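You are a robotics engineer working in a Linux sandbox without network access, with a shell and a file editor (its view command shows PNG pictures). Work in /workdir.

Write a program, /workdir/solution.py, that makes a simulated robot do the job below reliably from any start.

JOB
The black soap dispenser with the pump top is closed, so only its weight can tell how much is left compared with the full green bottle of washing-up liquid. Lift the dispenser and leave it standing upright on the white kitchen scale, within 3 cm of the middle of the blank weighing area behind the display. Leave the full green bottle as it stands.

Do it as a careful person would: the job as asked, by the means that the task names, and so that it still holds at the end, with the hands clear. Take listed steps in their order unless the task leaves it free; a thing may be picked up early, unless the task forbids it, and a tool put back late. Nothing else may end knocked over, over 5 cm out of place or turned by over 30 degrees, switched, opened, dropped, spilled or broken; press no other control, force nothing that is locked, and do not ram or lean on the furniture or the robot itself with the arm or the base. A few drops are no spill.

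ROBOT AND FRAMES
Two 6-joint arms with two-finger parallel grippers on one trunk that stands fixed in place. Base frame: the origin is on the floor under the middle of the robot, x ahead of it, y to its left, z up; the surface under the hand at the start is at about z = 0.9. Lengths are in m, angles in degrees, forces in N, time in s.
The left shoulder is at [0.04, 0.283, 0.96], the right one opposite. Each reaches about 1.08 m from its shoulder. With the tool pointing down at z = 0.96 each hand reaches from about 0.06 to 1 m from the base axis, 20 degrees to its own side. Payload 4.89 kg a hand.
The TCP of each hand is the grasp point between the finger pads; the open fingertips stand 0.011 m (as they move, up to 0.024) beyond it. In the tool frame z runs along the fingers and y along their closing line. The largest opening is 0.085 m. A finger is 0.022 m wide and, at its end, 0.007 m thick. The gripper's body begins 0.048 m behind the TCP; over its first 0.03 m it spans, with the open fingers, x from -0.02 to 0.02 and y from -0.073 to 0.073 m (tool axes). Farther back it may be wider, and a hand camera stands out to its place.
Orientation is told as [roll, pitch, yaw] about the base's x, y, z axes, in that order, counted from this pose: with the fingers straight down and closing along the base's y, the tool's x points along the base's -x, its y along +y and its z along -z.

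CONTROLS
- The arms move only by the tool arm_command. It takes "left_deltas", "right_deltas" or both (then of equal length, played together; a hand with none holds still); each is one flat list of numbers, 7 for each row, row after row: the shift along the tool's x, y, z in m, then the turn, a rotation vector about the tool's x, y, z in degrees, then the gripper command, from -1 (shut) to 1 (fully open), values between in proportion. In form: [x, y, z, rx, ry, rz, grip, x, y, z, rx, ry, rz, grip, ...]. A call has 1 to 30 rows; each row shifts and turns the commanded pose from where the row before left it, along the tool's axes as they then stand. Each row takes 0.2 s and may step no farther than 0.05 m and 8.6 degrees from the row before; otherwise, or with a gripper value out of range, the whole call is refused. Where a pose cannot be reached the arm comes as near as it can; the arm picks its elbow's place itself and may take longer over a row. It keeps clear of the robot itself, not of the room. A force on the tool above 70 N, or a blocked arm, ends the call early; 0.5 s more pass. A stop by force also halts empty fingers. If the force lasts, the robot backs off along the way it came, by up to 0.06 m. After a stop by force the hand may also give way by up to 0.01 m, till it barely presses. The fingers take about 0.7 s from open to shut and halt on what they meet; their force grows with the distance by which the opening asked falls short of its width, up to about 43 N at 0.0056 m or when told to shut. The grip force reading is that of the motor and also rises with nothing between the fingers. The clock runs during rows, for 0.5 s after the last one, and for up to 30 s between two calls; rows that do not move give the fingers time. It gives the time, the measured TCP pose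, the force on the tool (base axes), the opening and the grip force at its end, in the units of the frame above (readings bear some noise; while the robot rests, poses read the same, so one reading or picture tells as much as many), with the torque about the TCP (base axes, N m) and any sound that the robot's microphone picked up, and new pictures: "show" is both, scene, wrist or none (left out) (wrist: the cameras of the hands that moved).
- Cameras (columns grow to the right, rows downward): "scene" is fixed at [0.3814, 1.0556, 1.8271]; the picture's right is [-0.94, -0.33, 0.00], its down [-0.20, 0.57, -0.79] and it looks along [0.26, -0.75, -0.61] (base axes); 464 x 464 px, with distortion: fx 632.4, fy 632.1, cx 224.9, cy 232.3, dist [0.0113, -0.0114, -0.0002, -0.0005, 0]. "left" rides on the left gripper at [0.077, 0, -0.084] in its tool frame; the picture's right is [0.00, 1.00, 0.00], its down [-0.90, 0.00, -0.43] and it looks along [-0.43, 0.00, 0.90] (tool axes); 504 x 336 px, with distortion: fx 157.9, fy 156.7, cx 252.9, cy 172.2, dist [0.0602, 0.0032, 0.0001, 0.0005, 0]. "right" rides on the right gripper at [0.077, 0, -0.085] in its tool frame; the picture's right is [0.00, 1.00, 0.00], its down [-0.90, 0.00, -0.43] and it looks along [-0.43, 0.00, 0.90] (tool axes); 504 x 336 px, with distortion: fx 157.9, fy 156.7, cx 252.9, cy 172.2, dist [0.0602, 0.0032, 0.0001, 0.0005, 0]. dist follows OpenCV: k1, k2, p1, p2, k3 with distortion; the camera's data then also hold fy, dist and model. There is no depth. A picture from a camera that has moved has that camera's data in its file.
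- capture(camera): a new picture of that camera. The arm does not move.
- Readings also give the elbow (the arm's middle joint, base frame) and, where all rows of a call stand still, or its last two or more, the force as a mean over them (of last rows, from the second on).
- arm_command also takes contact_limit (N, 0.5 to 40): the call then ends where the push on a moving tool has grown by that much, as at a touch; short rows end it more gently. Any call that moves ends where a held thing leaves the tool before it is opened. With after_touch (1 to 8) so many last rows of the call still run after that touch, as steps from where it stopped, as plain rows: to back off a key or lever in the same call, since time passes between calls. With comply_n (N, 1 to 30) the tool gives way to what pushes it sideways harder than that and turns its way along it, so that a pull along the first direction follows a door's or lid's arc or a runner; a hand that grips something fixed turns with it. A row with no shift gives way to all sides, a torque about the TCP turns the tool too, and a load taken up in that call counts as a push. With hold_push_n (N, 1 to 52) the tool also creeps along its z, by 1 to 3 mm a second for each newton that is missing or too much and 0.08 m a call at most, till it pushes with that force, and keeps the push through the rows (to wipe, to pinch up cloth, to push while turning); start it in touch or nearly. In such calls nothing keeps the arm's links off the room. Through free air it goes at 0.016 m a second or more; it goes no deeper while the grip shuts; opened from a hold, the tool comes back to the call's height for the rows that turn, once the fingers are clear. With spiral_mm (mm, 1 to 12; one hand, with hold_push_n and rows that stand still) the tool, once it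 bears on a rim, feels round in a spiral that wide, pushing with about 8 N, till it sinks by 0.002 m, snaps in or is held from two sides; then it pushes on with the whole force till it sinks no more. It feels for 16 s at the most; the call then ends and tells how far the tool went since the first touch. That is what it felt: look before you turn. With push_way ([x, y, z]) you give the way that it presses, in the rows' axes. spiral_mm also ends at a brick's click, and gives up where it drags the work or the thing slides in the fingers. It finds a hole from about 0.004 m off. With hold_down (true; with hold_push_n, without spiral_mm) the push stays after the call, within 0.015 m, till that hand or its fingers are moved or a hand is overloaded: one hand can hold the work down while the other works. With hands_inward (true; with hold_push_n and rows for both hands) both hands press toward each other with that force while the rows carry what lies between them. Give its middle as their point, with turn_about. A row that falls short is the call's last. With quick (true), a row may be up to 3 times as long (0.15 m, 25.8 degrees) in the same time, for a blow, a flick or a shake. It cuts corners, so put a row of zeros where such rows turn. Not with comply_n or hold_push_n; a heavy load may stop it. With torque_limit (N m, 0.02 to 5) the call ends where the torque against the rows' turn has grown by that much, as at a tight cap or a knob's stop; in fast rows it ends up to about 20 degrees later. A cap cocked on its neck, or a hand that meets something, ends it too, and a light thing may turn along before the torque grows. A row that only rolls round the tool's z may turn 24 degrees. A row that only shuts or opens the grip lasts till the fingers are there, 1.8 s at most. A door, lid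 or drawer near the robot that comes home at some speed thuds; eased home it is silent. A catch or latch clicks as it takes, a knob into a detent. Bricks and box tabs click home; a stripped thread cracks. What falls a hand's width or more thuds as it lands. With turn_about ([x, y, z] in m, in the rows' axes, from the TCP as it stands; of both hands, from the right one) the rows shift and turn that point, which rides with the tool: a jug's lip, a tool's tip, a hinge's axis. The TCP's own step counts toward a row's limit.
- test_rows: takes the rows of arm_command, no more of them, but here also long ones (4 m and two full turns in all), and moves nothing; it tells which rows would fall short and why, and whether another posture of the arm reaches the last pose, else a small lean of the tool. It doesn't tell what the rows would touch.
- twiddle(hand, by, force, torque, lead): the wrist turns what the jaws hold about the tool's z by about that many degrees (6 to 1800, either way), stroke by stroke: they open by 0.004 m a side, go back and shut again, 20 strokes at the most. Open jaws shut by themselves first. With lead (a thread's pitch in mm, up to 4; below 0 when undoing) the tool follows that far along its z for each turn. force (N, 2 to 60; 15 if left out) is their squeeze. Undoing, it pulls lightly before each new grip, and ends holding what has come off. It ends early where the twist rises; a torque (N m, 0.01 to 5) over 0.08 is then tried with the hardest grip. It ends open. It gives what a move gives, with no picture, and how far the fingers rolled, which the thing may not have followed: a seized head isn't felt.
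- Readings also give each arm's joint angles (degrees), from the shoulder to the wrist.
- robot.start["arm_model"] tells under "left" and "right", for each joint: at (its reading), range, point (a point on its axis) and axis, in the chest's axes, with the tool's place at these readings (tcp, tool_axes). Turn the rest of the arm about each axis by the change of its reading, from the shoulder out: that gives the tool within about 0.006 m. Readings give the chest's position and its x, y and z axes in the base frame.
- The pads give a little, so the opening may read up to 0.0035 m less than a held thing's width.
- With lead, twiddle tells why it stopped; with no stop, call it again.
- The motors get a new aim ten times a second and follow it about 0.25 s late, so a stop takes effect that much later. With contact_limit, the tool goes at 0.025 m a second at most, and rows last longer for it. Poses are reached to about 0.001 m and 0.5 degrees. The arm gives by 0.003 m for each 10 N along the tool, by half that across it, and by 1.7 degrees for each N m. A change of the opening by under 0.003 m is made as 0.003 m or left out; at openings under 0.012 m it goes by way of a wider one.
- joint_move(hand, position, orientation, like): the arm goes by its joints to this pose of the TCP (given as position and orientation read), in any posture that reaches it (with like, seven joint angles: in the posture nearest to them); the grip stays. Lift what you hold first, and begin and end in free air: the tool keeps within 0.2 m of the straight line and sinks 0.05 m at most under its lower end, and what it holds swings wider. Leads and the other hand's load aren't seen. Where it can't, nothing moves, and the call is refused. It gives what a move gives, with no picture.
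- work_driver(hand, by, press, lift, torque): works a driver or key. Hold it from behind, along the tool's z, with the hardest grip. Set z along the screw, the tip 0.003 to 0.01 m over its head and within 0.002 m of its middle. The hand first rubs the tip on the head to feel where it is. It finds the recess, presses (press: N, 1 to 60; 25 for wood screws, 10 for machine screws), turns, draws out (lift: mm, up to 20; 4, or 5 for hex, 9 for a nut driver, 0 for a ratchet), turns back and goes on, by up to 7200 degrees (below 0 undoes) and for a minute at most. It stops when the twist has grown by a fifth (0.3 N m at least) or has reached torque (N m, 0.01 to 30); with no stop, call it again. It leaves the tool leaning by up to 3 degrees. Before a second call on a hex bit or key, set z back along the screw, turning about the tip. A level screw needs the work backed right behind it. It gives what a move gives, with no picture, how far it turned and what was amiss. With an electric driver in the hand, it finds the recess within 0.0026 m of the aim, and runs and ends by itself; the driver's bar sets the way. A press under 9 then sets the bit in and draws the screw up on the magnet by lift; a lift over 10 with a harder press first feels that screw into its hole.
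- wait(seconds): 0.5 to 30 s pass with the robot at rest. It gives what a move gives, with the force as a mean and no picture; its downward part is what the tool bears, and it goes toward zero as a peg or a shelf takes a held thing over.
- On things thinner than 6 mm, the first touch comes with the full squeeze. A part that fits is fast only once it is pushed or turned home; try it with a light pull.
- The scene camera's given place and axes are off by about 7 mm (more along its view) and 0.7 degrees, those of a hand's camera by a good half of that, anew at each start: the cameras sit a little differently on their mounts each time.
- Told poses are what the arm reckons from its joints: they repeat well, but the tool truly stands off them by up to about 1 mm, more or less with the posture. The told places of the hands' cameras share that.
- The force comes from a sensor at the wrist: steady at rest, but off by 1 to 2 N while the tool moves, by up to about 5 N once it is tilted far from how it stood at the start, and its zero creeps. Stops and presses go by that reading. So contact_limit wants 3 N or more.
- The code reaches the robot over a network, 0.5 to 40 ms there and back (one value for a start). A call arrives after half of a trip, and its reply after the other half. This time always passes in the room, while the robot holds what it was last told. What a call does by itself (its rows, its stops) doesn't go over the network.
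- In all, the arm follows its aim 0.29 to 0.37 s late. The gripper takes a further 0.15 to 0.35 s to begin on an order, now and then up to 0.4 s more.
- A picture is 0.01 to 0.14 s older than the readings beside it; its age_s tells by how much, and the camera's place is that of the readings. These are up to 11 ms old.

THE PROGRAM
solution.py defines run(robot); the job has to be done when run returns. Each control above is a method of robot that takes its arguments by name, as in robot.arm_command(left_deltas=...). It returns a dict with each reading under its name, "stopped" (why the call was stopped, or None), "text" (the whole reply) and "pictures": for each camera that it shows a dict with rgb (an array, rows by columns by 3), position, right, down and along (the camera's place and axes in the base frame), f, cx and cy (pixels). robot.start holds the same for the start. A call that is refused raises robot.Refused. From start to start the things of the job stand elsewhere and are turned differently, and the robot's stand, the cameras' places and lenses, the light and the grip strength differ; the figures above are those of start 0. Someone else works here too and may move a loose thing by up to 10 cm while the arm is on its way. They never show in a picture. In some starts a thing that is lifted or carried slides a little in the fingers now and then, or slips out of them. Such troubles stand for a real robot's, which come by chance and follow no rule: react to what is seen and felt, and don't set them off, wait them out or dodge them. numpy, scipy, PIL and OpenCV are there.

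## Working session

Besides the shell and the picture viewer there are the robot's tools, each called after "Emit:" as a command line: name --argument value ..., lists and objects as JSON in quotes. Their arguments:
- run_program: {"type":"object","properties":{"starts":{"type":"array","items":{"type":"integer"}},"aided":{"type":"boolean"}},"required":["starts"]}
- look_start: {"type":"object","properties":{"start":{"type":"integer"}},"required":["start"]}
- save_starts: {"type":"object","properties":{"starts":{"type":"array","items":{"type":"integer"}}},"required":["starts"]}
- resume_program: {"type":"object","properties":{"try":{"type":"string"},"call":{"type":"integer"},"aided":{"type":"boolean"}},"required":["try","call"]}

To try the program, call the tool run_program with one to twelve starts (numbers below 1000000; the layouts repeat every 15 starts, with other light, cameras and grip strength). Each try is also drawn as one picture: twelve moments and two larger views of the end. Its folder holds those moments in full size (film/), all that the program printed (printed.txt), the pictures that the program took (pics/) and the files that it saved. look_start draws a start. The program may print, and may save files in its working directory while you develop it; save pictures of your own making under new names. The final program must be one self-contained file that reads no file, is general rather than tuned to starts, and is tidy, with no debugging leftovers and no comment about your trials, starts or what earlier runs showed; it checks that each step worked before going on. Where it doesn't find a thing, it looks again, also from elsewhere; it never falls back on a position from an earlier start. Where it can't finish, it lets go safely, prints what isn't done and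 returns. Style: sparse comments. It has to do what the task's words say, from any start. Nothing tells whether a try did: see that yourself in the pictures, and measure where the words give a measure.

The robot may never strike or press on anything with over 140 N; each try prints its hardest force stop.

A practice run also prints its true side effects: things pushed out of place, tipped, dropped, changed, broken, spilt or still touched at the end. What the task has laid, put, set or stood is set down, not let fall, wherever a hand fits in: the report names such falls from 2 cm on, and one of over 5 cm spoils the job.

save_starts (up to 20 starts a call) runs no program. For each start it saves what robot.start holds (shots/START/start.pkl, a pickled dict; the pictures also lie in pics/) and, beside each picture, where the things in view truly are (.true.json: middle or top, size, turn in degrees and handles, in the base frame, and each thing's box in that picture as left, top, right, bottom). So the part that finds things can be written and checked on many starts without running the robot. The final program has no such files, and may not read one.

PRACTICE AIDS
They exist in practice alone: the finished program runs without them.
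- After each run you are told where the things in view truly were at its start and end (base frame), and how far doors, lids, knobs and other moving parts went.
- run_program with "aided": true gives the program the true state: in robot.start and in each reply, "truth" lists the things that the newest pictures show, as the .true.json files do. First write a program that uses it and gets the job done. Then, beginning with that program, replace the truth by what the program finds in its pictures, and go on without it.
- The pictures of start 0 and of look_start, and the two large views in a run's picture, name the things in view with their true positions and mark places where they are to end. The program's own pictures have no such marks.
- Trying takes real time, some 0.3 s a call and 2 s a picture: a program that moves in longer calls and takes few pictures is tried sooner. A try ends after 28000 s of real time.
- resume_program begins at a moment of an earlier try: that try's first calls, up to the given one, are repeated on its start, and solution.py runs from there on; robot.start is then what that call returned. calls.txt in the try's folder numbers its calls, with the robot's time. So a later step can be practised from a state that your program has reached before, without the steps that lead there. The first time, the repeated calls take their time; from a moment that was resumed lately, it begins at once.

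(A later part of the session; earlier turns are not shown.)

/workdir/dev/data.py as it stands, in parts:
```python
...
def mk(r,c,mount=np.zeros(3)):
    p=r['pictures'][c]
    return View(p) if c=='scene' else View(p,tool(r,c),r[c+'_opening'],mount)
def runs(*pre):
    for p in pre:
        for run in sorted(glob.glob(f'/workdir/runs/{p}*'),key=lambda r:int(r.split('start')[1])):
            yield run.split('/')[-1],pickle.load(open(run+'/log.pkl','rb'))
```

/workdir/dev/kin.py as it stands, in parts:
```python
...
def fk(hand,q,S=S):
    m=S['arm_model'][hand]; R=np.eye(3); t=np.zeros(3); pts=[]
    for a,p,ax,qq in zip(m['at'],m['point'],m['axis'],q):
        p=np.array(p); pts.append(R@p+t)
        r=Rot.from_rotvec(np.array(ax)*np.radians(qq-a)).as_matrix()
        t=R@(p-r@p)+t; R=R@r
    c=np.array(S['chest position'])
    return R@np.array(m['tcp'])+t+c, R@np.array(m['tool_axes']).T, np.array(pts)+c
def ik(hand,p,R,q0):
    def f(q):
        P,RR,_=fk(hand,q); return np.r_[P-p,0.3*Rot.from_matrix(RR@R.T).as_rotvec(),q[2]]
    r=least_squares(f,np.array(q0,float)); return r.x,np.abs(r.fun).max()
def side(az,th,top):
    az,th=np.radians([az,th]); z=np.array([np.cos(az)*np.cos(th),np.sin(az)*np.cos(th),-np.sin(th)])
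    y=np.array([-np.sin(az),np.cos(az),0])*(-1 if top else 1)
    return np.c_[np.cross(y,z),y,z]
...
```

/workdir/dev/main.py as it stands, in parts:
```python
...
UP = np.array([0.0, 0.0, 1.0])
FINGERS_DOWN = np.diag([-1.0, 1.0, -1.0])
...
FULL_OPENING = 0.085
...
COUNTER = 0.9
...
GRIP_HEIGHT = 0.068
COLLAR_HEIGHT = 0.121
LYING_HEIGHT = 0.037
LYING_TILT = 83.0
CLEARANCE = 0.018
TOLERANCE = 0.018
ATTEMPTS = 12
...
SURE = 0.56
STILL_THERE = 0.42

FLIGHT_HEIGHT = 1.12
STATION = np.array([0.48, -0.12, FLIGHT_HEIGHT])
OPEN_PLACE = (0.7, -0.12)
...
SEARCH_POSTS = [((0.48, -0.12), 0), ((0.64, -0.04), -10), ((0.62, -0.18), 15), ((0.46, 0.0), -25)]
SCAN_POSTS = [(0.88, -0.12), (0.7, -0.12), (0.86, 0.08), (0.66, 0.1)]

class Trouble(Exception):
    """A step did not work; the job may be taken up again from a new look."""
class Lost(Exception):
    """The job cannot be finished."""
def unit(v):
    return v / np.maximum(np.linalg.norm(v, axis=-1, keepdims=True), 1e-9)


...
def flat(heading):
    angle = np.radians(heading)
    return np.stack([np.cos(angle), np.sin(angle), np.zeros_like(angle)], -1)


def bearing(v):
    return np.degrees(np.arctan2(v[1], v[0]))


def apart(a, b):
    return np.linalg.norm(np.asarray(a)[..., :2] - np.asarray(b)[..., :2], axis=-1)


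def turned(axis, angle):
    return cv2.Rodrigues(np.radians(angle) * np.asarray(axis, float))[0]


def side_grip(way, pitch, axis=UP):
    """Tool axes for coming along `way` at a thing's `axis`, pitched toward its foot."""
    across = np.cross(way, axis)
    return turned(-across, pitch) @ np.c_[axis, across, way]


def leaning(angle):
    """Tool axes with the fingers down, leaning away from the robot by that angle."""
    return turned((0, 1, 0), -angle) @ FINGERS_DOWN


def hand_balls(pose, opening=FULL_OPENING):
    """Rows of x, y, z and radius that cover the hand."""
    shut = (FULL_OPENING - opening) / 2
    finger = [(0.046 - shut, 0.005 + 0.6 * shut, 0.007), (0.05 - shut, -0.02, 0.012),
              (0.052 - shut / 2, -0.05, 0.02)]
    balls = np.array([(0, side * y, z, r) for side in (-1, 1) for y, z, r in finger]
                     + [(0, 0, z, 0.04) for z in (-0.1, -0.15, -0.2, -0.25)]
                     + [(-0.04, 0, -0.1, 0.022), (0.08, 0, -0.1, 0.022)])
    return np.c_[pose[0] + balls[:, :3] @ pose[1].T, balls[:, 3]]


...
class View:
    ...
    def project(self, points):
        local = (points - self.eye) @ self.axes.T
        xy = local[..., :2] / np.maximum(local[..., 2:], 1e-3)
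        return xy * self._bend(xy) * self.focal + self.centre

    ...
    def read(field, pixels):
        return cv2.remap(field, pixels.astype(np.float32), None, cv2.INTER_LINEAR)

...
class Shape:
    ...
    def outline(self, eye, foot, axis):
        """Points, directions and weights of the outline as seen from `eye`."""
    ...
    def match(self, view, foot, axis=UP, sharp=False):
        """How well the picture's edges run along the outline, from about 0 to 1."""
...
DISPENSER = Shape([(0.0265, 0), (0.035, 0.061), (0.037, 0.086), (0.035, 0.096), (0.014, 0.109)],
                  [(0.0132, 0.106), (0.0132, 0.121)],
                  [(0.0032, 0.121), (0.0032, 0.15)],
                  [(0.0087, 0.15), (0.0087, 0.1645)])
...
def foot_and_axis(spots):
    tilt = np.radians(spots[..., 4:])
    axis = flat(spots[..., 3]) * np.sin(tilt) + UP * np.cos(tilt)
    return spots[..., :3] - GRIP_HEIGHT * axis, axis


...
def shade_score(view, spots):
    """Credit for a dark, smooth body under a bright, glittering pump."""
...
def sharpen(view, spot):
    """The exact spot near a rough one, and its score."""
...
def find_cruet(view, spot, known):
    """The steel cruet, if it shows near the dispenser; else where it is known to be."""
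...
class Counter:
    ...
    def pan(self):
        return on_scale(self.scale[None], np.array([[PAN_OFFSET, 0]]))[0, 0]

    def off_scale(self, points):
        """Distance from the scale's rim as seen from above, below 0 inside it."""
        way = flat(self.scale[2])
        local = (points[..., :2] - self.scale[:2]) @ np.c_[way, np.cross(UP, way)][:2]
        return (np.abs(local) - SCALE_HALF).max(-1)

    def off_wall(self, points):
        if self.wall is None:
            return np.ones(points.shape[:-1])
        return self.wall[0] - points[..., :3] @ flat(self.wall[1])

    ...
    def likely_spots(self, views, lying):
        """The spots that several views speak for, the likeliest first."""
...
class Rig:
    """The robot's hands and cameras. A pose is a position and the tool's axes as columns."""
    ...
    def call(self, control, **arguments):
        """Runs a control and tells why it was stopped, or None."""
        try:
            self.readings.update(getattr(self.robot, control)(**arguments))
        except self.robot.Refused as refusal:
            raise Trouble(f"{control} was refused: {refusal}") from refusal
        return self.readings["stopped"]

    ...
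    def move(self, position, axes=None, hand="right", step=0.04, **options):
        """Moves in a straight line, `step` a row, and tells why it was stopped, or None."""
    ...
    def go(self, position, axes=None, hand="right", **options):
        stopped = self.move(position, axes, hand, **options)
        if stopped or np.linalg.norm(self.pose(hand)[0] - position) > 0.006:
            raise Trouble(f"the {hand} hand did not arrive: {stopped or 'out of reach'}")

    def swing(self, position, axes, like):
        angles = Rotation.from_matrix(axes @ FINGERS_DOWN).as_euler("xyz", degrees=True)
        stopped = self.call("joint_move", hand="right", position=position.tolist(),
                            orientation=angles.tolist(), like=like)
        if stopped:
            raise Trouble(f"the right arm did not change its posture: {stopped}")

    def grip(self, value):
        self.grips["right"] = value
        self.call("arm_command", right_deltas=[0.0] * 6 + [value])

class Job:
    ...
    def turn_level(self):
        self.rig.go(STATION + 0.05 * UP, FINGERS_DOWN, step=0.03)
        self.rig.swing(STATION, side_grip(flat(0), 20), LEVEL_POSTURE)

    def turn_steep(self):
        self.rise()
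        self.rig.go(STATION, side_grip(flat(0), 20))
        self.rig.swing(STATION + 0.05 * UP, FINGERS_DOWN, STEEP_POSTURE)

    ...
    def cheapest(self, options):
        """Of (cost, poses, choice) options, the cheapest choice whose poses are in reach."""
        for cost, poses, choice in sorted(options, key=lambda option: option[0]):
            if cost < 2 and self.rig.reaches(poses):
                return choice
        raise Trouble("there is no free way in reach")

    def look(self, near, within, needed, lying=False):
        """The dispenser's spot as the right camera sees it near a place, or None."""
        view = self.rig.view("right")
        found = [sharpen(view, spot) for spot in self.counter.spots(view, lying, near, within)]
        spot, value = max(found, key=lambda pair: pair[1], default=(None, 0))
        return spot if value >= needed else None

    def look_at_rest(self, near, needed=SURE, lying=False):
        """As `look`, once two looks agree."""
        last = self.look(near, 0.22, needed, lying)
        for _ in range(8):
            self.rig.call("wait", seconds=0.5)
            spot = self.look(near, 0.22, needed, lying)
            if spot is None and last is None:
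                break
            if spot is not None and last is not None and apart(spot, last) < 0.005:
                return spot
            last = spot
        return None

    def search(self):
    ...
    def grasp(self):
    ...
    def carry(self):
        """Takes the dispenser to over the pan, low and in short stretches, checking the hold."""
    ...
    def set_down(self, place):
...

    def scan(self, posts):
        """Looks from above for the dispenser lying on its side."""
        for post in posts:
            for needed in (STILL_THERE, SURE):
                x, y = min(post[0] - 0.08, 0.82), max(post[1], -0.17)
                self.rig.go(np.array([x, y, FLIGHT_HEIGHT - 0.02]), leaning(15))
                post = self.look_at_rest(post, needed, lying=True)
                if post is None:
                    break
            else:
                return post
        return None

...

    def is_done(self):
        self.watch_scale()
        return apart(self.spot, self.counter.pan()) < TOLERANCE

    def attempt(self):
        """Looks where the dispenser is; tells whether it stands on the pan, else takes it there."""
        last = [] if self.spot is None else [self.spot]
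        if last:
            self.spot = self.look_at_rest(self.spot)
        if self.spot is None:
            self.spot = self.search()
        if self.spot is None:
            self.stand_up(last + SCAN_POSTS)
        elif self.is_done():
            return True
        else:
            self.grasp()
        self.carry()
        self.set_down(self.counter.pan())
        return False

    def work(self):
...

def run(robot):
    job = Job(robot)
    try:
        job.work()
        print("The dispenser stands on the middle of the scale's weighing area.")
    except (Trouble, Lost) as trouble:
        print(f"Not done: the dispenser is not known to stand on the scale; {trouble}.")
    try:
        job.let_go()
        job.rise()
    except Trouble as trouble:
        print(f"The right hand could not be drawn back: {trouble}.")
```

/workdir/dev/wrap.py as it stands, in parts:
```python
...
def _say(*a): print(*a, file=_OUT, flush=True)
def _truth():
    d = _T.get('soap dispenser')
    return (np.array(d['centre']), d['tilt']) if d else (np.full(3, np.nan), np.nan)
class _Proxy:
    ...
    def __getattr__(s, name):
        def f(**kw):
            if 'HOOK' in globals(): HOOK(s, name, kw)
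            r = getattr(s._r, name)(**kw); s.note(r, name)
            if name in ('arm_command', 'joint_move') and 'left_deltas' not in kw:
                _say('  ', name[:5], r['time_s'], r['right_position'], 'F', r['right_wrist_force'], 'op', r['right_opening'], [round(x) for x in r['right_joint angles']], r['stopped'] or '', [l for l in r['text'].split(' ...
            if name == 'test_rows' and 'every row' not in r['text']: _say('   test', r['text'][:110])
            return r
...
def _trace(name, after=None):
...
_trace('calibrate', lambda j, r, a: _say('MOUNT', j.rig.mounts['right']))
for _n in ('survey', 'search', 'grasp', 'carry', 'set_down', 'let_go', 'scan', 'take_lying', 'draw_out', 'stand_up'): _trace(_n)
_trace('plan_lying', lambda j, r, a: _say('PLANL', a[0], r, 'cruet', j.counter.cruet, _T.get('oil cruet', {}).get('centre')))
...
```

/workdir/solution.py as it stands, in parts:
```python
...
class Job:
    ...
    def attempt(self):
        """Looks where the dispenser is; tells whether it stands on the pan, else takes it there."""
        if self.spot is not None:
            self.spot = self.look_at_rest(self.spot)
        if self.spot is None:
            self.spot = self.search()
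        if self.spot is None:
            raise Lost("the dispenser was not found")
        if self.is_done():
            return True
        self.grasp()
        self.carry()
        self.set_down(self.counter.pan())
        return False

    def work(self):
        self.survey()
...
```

```bash
cd /workdir; cat dev/kin.py; cat dev/data.py; grep -n "KNOCK\|PRELUDE" runs/011_start3/say.txt runs/011_start14/say.txt; head -9 runs/011_start14/say.txt | cut -c1-200
```

```text
import pickle,numpy as np
from scipy.spatial.transform import Rotation as Rot
from scipy.optimize import least_squares
S=pickle.load(open('/workdir/shots/0/start.pkl','rb'))
DOWN=np.diag([-1.,1,-1])
def fk(hand,q,S=S):
    m=S['arm_model'][hand]; R=np.eye(3); t=np.zeros(3); pts=[]
    for a,p,ax,qq in zip(m['at'],m['point'],m['axis'],q):
        p=np.array(p); pts.append(R@p+t)
        r=Rot.from_rotvec(np.array(ax)*np.radians(qq-a)).as_matrix()
        t=R@(p-r@p)+t; R=R@r
    c=np.array(S['chest position'])
    return R@np.array(m['tcp'])+t+c, R@np.array(m['tool_axes']).T, np.array(pts)+c
def ik(hand,p,R,q0):
    def f(q):
        P,RR,_=fk(hand,q); return np.r_[P-p,0.3*Rot.from_matrix(RR@R.T).as_rotvec(),q[2]]
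    r=least_squares(f,np.array(q0,float)); return r.x,np.abs(r.fun).max()
def side(az,th,top):
    az,th=np.radians([az,th]); z=np.array([np.cos(az)*np.cos(th),np.sin(az)*np.cos(th),-np.sin(th)])
    y=np.array([-np.sin(az),np.cos(az),0])*(-1 if top else 1)
    return np.c_[np.cross(y,z),y,z]
if __name__=='__main__':
    np.set_printoptions(precision=3,suppress=True,linewidth=200)
    for p in [(0.98,-0.2,0.965),(0.68,-0.04,0.965),(0.55,-0.04,0.965),(0.59,0.24,0.985),(0.64,0.04,0.985)]:
      for az in [-30,0,30]:
        for th,top,q0 in [(30,False,[8,7,0,79,146,90,8]),(10,True,[8,30,0,90,20,-90,0])]:
            q,e=ik('right',np.array(p),side(az,th,top),q0)
            pts=fk('right',q)[2]
            print(p,az,th,q.round(0),round(e,3),'elbow',pts[3],'w1',pts[4],'w2',pts[5])
import pickle,glob,sys,time,numpy as np
from main import *
np.set_printoptions(precision=4,suppress=True,linewidth=200)
def tool(r,h):
    return np.array(r[h+'_position']),Rotation.from_euler('xyz',r[h+'_orientation'],degrees=True).as_matrix()@FINGERS_DOWN
def mk(r,c,mount=np.zeros(3)):
    p=r['pictures'][c]
    return View(p) if c=='scene' else View(p,tool(r,c),r[c+'_opening'],mount)
def runs(*pre):
    for p in pre:
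        for run in sorted(glob.glob(f'/workdir/runs/{p}*'),key=lambda r:int(r.split('start')[1])):
            yield run.split('/')[-1],pickle.load(open(run+'/log.pkl','rb'))
runs/011_start3/say.txt:3:KNOCK 151
runs/011_start3/say.txt:10:PRELUDE done (array([ 0.91 , -0.071,  0.961]), 0)
runs/011_start14/say.txt:3:KNOCK 295
runs/011_start14/say.txt:10:PRELUDE done (array([ 0.787, -0.193,  0.936]), 83)
   arm_c 2.0 [0.6001, -0.1195, 1.1501] F [0.1, 1.5, -0.2] op 0.0852 [21, 3, 0, 97, 129, 100, 18]  
   arm_c 3.9 [0.6001, -0.1195, 1.1499] F [-0.2, 1.2, 0.0] op 0.0 [21, 3, 0, 97, 129, 100, 18]  
KNOCK 295
   arm_c 5.5 [0.7265, -0.0837, 1.1499] F [-0.1, 1.4, 0.2] op 0.0 [20, 21, 0, 76, 125, 100, 17]  
   arm_c 9.3 [0.7264, -0.0837, 1.0802] F [-0.4, 0.9, 0.9] op 0.0 [20, 22, 0, 84, 135, 100, 17] stopped in row 3 (right hand): the force on the tool changed by as much as was asked; the commanded pose 
   arm_c 11.2 [0.774, -0.1829, 1.0445] F [-0.4, 1.0, -0.2] op 0.0 [10, 24, 0, 88, 141, 95, 8]  
   arm_c 12.5 [0.7738, -0.1831, 1.1503] F [-0.3, 1.7, -0.3] op 0.0 [10, 20, 0, 76, 127, 95, 8]  
   arm_c 14.4 [0.7739, -0.183, 1.1504] F [-0.2, 1.6, -0.3] op 0.0852 [10, 20, 0, 76, 127, 95, 8]  
   arm_c 17.1 [0.4308, -0.1968, 1.2468] F [-0.1, -0.7, -0.1] op 0.0852 [13, -9, 0, 83, 74, 90, 13]  
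```

```bash
cd /workdir; python3 - <<'E'
import json,glob
for f in sorted(glob.glob('shots/*/pics/*scene*.true.json'),key=lambda s:int(s.split('/')[1]))[:15]:
    T=json.load(open(f)); T=T if isinstance(T,list) else T.get('things',T)
    d={t['name']:t for t in T}
    g=lambda n:(d[n].get('centre') or d[n].get('top'))[:2] if n in d else None
    print(f.split('/')[1],'disp',g('soap dispenser'),'cruet',g('oil cruet'),'scale',g('kitchen scale'),'lever',g('water filter lever'))
print(list(d))
E
```

```text
0 disp [0.948, -0.128] cruet [0.915, -0.267] scale [0.62, 0.107] lever [0.901, -0.44]
1 disp [0.932, -0.128] cruet None scale [0.62, 0.089] lever [0.901, -0.39]
2 disp [0.683, -0.044] cruet None scale [0.57, 0.217] lever None
3 disp [0.822, -0.108] cruet None scale [0.59, 0.12] lever None
4 disp [0.908, -0.075] cruet None scale [0.67, 0.186] lever None
5 disp [0.935, -0.09] cruet None scale [0.62, 0.175] lever None
6 disp [0.899, -0.151] cruet [0.881, -0.304] scale [0.586, 0.07] lever [0.901, -0.44]
7 disp [0.75, -0.03] cruet None scale [0.67, 0.22] lever None
8 disp [0.864, -0.028] cruet [0.865, -0.136] scale [0.57, 0.238] lever [0.851, -0.34]
9 disp [0.911, -0.133] cruet None scale [0.635, 0.07] lever None
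10 disp [0.818, -0.071] cruet None scale [0.636, 0.17] lever None
11 disp [0.864, -0.084] cruet [0.865, -0.192] scale [0.57, 0.182] lever [0.851, -0.39]
12 disp [0.982, -0.2] cruet [0.915, -0.335] scale [0.62, 0.039] lever [0.901, -0.44]
13 disp [0.911, -0.081] cruet [0.883, -0.254] scale [0.588, 0.12] lever [0.901, -0.39]
14 disp [0.748, -0.129] cruet None scale [0.62, 0.087] lever None
['soap dispenser', 'kitchen scale pan', 'washing-up liquid', 'kitchen scale', 'kitchen scale tare button', 'soap pump']
```

```bash
cd /workdir; cat > dev/t13.py <<'E'
from data import *
ims=[]
for name,log in runs('011_start10','011_start14','011_start2'):
    L=[(r,T) for tag,r,T in log if tag=='look' and r['right_joint angles'][5]>0]
    seen=[]
    for r,T in L:
        p=np.array(r['right_position'])
        if any(np.linalg.norm(p-q)<0.012 for q in seen): continue
        seen.append(p)
        im=(255*(r['pictures']['right']['rgb']/255.)**0.7).astype(np.uint8).copy(); cv2.putText(im,name[4:]+str(p.round(2)),(5,15),0,0.5,(255,255,0),1); ims.append(im)
print(len(ims))
ims=ims[:12]
while len(ims)%3: ims.append(ims[0]*0)
cv2.imwrite('v.png',np.vstack([np.hstack(ims[i:i+3]) for i in range(0,len(ims),3)])[:,:,::-1])
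E
cd dev; python3 t13.py
```

```text
15
```

View /workdir/dev/v.png

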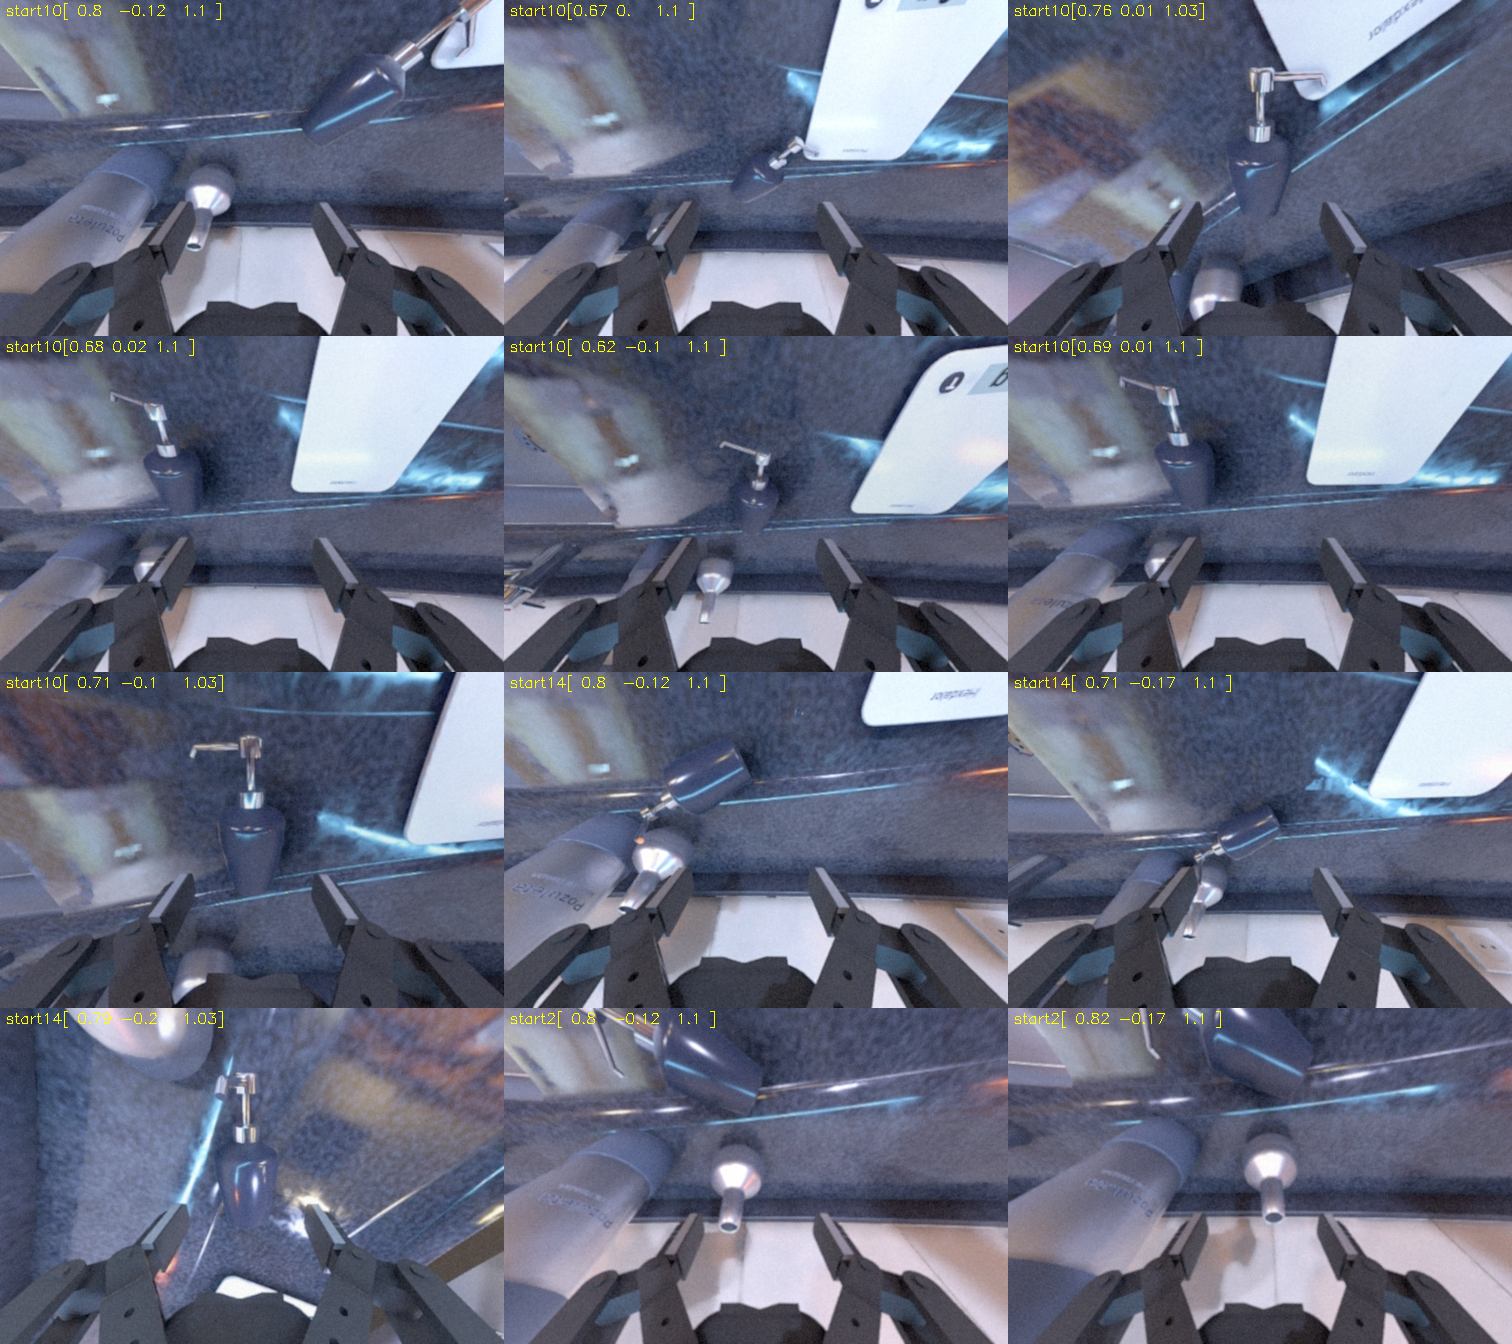

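```bash
cd /workdir/dev; cat > t14.py <<'E'
from data import *
M={'011_start14':None}
for name,log in runs('011_start14','011_start10','011_start2'):
    say=open('/workdir/runs/'+name+'/say.txt').read()
    mount=np.array([float(x) for x in say.split('MOUNT [')[1].split(']')[0].split()])
    L=[(r,T) for tag,r,T in log if tag=='look' and r['right_joint angles'][5]>0 and r['right_position'][2]<1.05]
    ims=[]
    for r,T in L[:3]:
        v=mk(r,'right',mount); d=T['soap dispenser']; c=np.array(d['centre']); pump=np.array(T['soap pump'].get('centre',T['soap pump'].get('top')))
        h=bearing(pump-c); spot=np.r_[(c+0.007*flat(h))[:2],0.937,h,83]
        s,val=sharpen(v,spot)
        print(name,d,spot,s,round(val,2),DISPENSER.match(v,*foot_and_axis(s[None])),shade_score(v,s[None]))
        im=r['pictures']['right']['rgb']; im=cv2.resize(im,None,fx=3,fy=3,interpolation=cv2.INTER_CUBIC)
        P,_,W=DISPENSER.outline(v.eye,*foot_and_axis(s[None]))
        for p,w in zip(v.project(P)[0],W[0]):
            if w>0: cv2.circle(im,tuple(((p+0.5)*3).astype(int)),1,(255,255,0),-1)
        ims.append(im[100:800,500:1000])
    if name=='011_start14': cv2.imwrite('v.png',np.hstack(ims)[:,:,::-1])
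E
python3 t14.py
```

```text
011_start14 {'name': 'soap dispenser', 'centre': [0.787, -0.193, 0.936], 'size': [0.074, 0.074, 0.122], 'yaw': -155.0, 'tilt': 83, 'foot_top_z': [0.885, 0.986]} [  0.7903  -0.1992   0.937  -62.3005  83.    ] [  0.7885  -0.1994   0.937  -62.9672  83.    ] 0.37 [0.3645] [0.0035]
011_start14 {'name': 'soap dispenser', 'centre': [0.787, -0.193, 0.936], 'size': [0.074, 0.074, 0.122], 'yaw': -155.0, 'tilt': 83, 'foot_top_z': [0.885, 0.986]} [  0.7903  -0.1992   0.937  -62.3005  83.    ] [  0.7888  -0.1997   0.937  -62.9672  83.    ] 0.41 [0.3695] [0.0377]
011_start14 {'name': 'soap dispenser', 'centre': [0.787, -0.193, 0.936], 'size': [0.074, 0.074, 0.122], 'yaw': -155.0, 'tilt': 83, 'foot_top_z': [0.885, 0.986]} [  0.7903  -0.1992   0.937  -62.3005  83.    ] [  0.7888  -0.1992   0.937  -63.3005  83.    ] 0.35 [0.3253] [0.0234]
011_start10 {'name': 'soap dispenser', 'centre': [0.773, 0.004, 0.936], 'size': [0.074, 0.074, 0.122], 'yaw': -143.0, 'tilt': 83, 'foot_top_z': [0.88, 0.992]} [  0.7678   0.0087   0.937  138.0587  83.    ] [  0.7688   0.0097   0.937  144.7254  83.    ] 0.69 [0.4921] [0.202]
011_start10 {'name': 'soap dispenser', 'centre': [0.711, -0.101, 0.936], 'size': [0.074, 0.074, 0.122], 'yaw': -81.0, 'tilt': 83, 'foot_top_z': [0.879, 0.992]} [  0.704   -0.1009   0.937  179.3839  83.    ] [  0.7043  -0.1002   0.937  171.7173  83.    ] 0.65 [0.4125] [0.233]
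011_start2 {'name': 'soap dispenser', 'centre': [0.721, -0.182, 0.936], 'size': [0.074, 0.074, 0.122], 'yaw': -11.0, 'tilt': 83, 'foot_top_z': [0.879, 0.992]} [   0.7185   -0.1886    0.937  -110.556    83.    ] [   0.717    -0.1896    0.937  -116.8894   83.    ] 0.51 [0.4531] [0.0618]
```

View /workdir/dev/v.png

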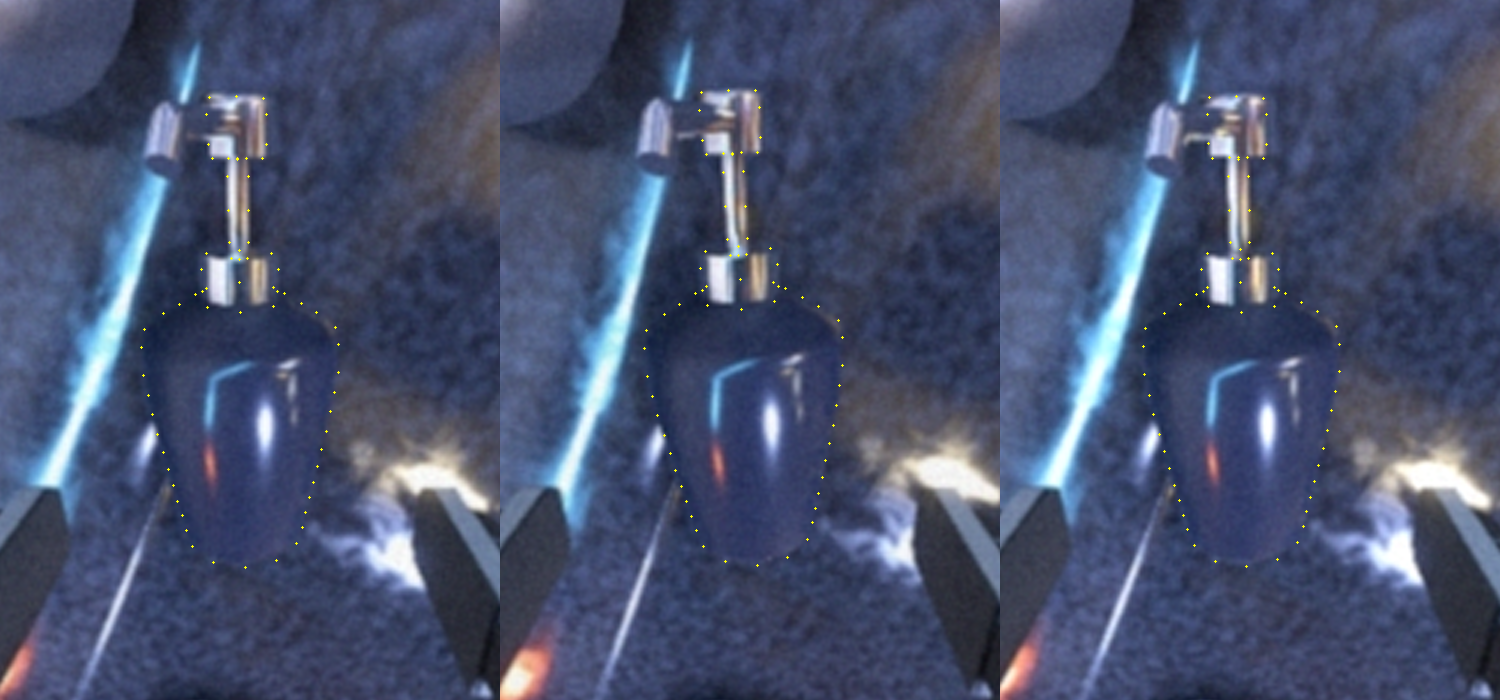

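```bash
cd /workdir/dev; cp main.py main_v2a.py; python3 - <<'E'
s=open('main.py').read()
def rep(a,b,n=1):
    global s
    assert s.count(a)==n,(a,s.count(a))
    s=s.replace(a,b)
rep('''LYING_TILT = 83.0
''','''LYING_TILT = 83.0
SLANT = 30
''')
rep('''STILL_THERE = 0.42
''','''STILL_THERE = 0.42
FAINT = 0.3
''')
rep("SCAN_POSTS = [(0.88, -0.12), (0.7, -0.12), (0.86, 0.08), (0.66, 0.1)]","SCAN_POSTS = [(0.6, -0.14), (0.8, -0.14), (0.8, 0.06), (0.6, 0.06)]")
rep('''def hand_balls(pose, opening=FULL_OPENING):
    """Rows of x, y, z and radius that cover the hand."""''','''def hand_balls(pose, opening=FULL_OPENING, load=()):
    """Rows of x, y, z and radius that cover the hand, and its load as given in the tool's axes."""''')
rep('''+ [(-0.04, 0, -0.1, 0.022), (0.08, 0, -0.1, 0.022)])''','''+ [(-0.04, 0, -0.1, 0.022), (0.08, 0, -0.1, 0.022), *load])''')
rep('''        stopped = self.call("joint_move", hand="right", position=position.tolist(),
                            orientation=angles.tolist(), like=like)
        if stopped:
            raise Trouble(f"the right arm did not change its posture: {stopped}")
''','''        try:
            stopped = self.call("joint_move", hand="right", position=position.tolist(),
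                                orientation=angles.tolist(), like=like)
        except Trouble as trouble:
            stopped = trouble
        if stopped:
            raise Lost(f"the right arm did not change its posture: {stopped}")
''')
rep('''    def look_at_rest(self, near, needed=SURE, lying=False):
        """As `look`, once two looks agree."""
        last = self.look(near, 0.22, needed, lying)
        for _ in range(8):
            self.rig.call("wait", seconds=0.5)
            spot = self.look(near, 0.22, needed, lying)''','''    def look_at_rest(self, near, within=0.22, needed=SURE, lying=False):
        """As `look`, once two looks agree."""
        last = self.look(near, within, needed, lying)
        for _ in range(8):
            self.rig.call("wait", seconds=0.5)
            spot = self.look(near, within, needed, lying)''')
a=s.index('    def scan(self, posts):'); b=s.index('    def is_done(self):')
s=s[:a]+'''    def view_from_above(self, x, y):
        self.rig.go(np.array([min(x, 0.82), max(y, -0.17), FLIGHT_HEIGHT]), leaning(15))
        return self.rig.view("right")

    def scan(self):
        """Looks from above for the dispenser lying on its side."""
        views = [self.view_from_above(*post) for post in SCAN_POSTS]
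        for rough in self.counter.likely_spots(views, True):
            view = self.view_from_above(rough[0] - 0.04, rough[1])
            spot = self.look_at_rest(rough, 0.03, STILL_THERE, lying=True)
            if spot is not None:
                self.counter.cruet = find_cruet(view, spot, self.counter.cruet)
                return spot
        raise Trouble("the dispenser was not found")

    @staticmethod
    def lying_poses(spot, height, end, roll, pitch):
        """The poses on the way down to a grip at that height of the lying dispenser."""
        foot, axis = foot_and_axis(spot)
        down = unit(axis[2] * axis - UP)
        axes = side_grip(turned(axis, roll) @ down, end * pitch, end * axis)
        return [(foot + height * axis - back * axes[:, 2], axes) for back in (0.2, 0.09, 0.04, 0.02, 0.002)]

    def plan_lying(self, spot):
        """A grip from above, its opening, and whether it is the slanted one that stands it up."""
        kinds = ((GRIP_HEIGHT, FULL_OPENING, (SLANT, 5, -15, -30)), (COLLAR_HEIGHT, 0.048, (0, -12, 15, 30)))
        options = []
        for (height, opening, pitches), end, roll in itertools.product(kinds, (1, -1), range(-48, 49, 12)):
            for pitch in pitches:
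                poses = self.lying_poses(spot, height, end, roll, pitch)
                position, way = poses[-1][0], poses[-1][1][:, 2]
                wrist = position - 0.242 * way + 0.1 * way[2] * flat(0)
                slanted = (height, end, pitch) == (GRIP_HEIGHT, -1, SLANT)
                cost = (self.counter.crowding([hand_balls(pose, opening) for pose in poses])
                        + 0.003 * (abs(roll) + abs(pitch)) + 0.6 * (not slanted))
                # Tall things stand along the wall, and the forearm ends beside the wrist.
                if self.counter.off_wall(wrist) > 0.235:
                    options.append((cost, poses, ((height, end, roll, pitch), opening, slanted)))
        return self.cheapest(options)

    def plan_shift(self, spot, opening, slanted):
        """Poses that take the gripped dispenser toward the open, and whether they stand it up."""
        position, axes = self.rig.pose()
        foot, axis = foot_and_axis(spot)
        body = [(*(foot + height * axis + 0.01 * UP - position) @ axes, radius)
                for height, radius in ((0.02, 0.03), (0.075, 0.037), (0.15, 0.02))]
        crosswise = np.clip(np.copysign(90, axis[1]) - bearing(axis), -40, 40)
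        options = []
        for heading, length, upright in itertools.product(range(75, 256, 15), (0.02, 0.06, 0.11, 0.17),
                                                          {False, slanted}):
            shift, turn = length * flat(heading), 0 if upright else crosswise
            poses = [(position + share * shift + 0.005 * UP, turned(UP, share * turn) @ axes)
                     for share in (0, 0.3, 0.65, 1)]
            place = np.r_[(position + shift)[:2], COUNTER + GRIP_HEIGHT + CLEARANCE]
            if upright:
                poses += [(place, turned(UP, yaw) @ FINGERS_DOWN)
                          for yaw in np.linspace(bearing(-axes[:, 0]), 0, 4)]
                poses.append((place, leaning(90 - SLANT)))
            crowding = self.counter.crowding([hand_balls(pose, opening, body) for pose in poses[1:]])
            if not upright or self.counter.off_scale(place) > 0.06:
                cost = crowding + 3 * apart(place, OPEN_PLACE) - 1 - 0.2 * upright
                options.append((cost, poses, (poses, upright)))
        return self.cheapest(options)

    def shift_lying(self, spot):
        """Stands the lying dispenser up and tells so; where there is no room, draws it out."""
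        rig = self.rig
        grip, opening, slanted = self.plan_lying(spot)
        rig.grip(2 * opening / FULL_OPENING - 1)
        above, near, *_ = self.lying_poses(spot, *grip)
        try:
            rig.go(*above, step=0.03)
            rig.go(*near, contact_limit=6)
            spot = self.look(spot, 0.02, FAINT, lying=True)
            if spot is None:
                raise Trouble("the lying dispenser is not where it was")
            for pose in self.lying_poses(spot, *grip)[2::2]:
                rig.go(*pose, step=0.01, contact_limit=6)
            rig.grip(-1)
            if rig.opening() < opening - 0.035:
                raise Trouble("the fingers missed the lying dispenser")
            poses, upright = self.plan_shift(spot, opening, slanted)
            for pose in poses:
                rig.go(*pose, step=0.02, contact_limit=12)
            return upright
        finally:
            if rig.grips["right"] == -1 and rig.opening() > opening - 0.035:
                rig.move(np.r_[rig.pose()[0][:2], COUNTER + LYING_HEIGHT - 0.003], step=0.002, contact_limit=4)
            rig.grip(2 * opening / FULL_OPENING - 1)
            position, axes = rig.pose()
            back = position - 0.06 * axes[:, 2]
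            if position[2] < FLIGHT_HEIGHT - 0.02:
                rig.move(back, step=0.01)
                rig.move(np.r_[back[:2] - 0.04 * axes[:2, 2], FLIGHT_HEIGHT + 0.02], step=0.03)
            rig.grip(1)

    def stand_up(self):
        """Looks for the dispenser on its side and stands it on the worktop."""
        self.turn_steep()
        try:
            for _ in range(4):
                if self.shift_lying(self.scan()):
                    break
        finally:
            self.turn_level()

'''+s[b:]
rep('''        last = [] if self.spot is None else [self.spot]
        if last:
            self.spot = self.look_at_rest(self.spot)
        if self.spot is None:
            self.spot = self.search()
        if self.spot is None:
            self.stand_up(last + SCAN_POSTS)
        elif self.is_done():
            return True
        else:
            self.grasp()
        self.carry()
        self.set_down(self.counter.pan())
        return False
''','''        if self.spot is not None:
            self.spot = self.look_at_rest(self.spot)
        if self.spot is None:
            self.spot = self.search()
        if self.spot is None:
            self.stand_up()
        elif self.is_done():
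            return True
        else:
            self.grasp()
            self.carry()
            self.set_down(self.counter.pan())
        return False
''')
open('main.py','w').write(s)
w=open('wrap.py').read()
w=w.replace("'take_lying', 'draw_out', 'stand_up'","'shift_lying', 'stand_up', 'view_from_above'")
w=w.replace("def run(robot):","_trace('plan_shift', lambda j, r, a: _say('SHIFT', r and (r[0][-1][0], r[1])))\ndef run(robot):")
open('wrap.py','w').write(w)
E
cat > knock.py <<'E'


def PRELUDE(p):
    rig = Rig(p); home = rig.pose()
    rng = np.random.default_rng(int(p.start['pictures']['scene']['f'] * 1000))
    rig.go(np.array([0.6, -0.12, 1.15]), leaning(30)); rig.grip(-1); rig.view('right')
    for _ in range(3):
        d = _truth()[0]; wall = _T['water filter lever']['centre'][0] + 0.12 if 'water filter lever' in _T else 0.98
        for _ in range(1000):
            a = rng.uniform(0, 360); u = flat(a); s = d - 0.085 * u
            if s[0] < wall - 0.03 and d[0] + 0.13 * u[0] < wall and not (u[1] < -0.4 and d[0] + 0.15 * u[0] > wall - 0.2) and not (u[1] > 0.3 and d[0] > wall - 0.2 and s[1] < -0.2): break
        _say('KNOCK', round(a))
        rig.move(np.r_[s[:2], 1.15], leaning(15)); rig.move(np.r_[s[:2], 1.05], contact_limit=4)
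        rig.move(np.r_[(d + 0.06 * u)[:2], 1.05], step=0.02)
        rig.move(np.r_[rig.pose()[0][:2], 1.15]); rig.call('wait', seconds=2); rig.view('right'); rig.view('scene')
        if _truth()[1] > 45: break
    rig.grip(1); rig.go(*home); rig.view('scene')
E
python3 - <<'E'
import sys; sys.path.insert(0,'/workdir/dev')
from kin import *
import main
np.set_printoptions(precision=3,suppress=True,linewidth=200)
for p in [(0.6,-0.12,0.968),(0.7,-0.12,0.968),(0.8,-0.2,0.968),(0.85,-0.1,0.968),(0.7,0.1,0.968)]:
    q,e=ik('right',np.array(p),main.leaning(60),[15,20,0,90,160,100,10]); pts=fk('right',q)[2]
    print(p,q.round(),round(e,3),pts[3],pts[4],pts[5])
E
cat main.py wrap.py knock.py > ../solution.py
```

```text
(0.6, -0.12, 0.968) [ 25.  25.  -0. 126. 208. 111.  13.] 0.0 [ 0.22  -0.339  1.346] [ 0.395 -0.258  1.005] [ 0.342 -0.143  1.005]
(0.7, -0.12, 0.968) [ 20.  32.  -0. 112. 202. 107.  10.] 0.0 [ 0.269 -0.336  1.321] [ 0.485 -0.257  1.004] [ 0.441 -0.138  1.004]
(0.8, -0.2, 0.968) [  9.  37.  -0. 103. 199.  98.   5.] 0.0 [ 0.31  -0.373  1.301] [ 0.56  -0.333  1.003] [ 0.54  -0.208  1.003]
(0.85, -0.1, 0.968) [ 17.  45.  -0.  86. 190. 105.   9.] 0.0 [ 0.346 -0.324  1.26 ] [ 0.628 -0.237  1.003] [ 0.591 -0.115  1.003]
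(0.7, 0.1, 0.968) [ 39.  45.  -0.  85. 183. 123.  22.] 0.0 [ 0.29  -0.225  1.26 ] [ 0.524 -0.036  1.009] [0.444 0.063 1.009]
```

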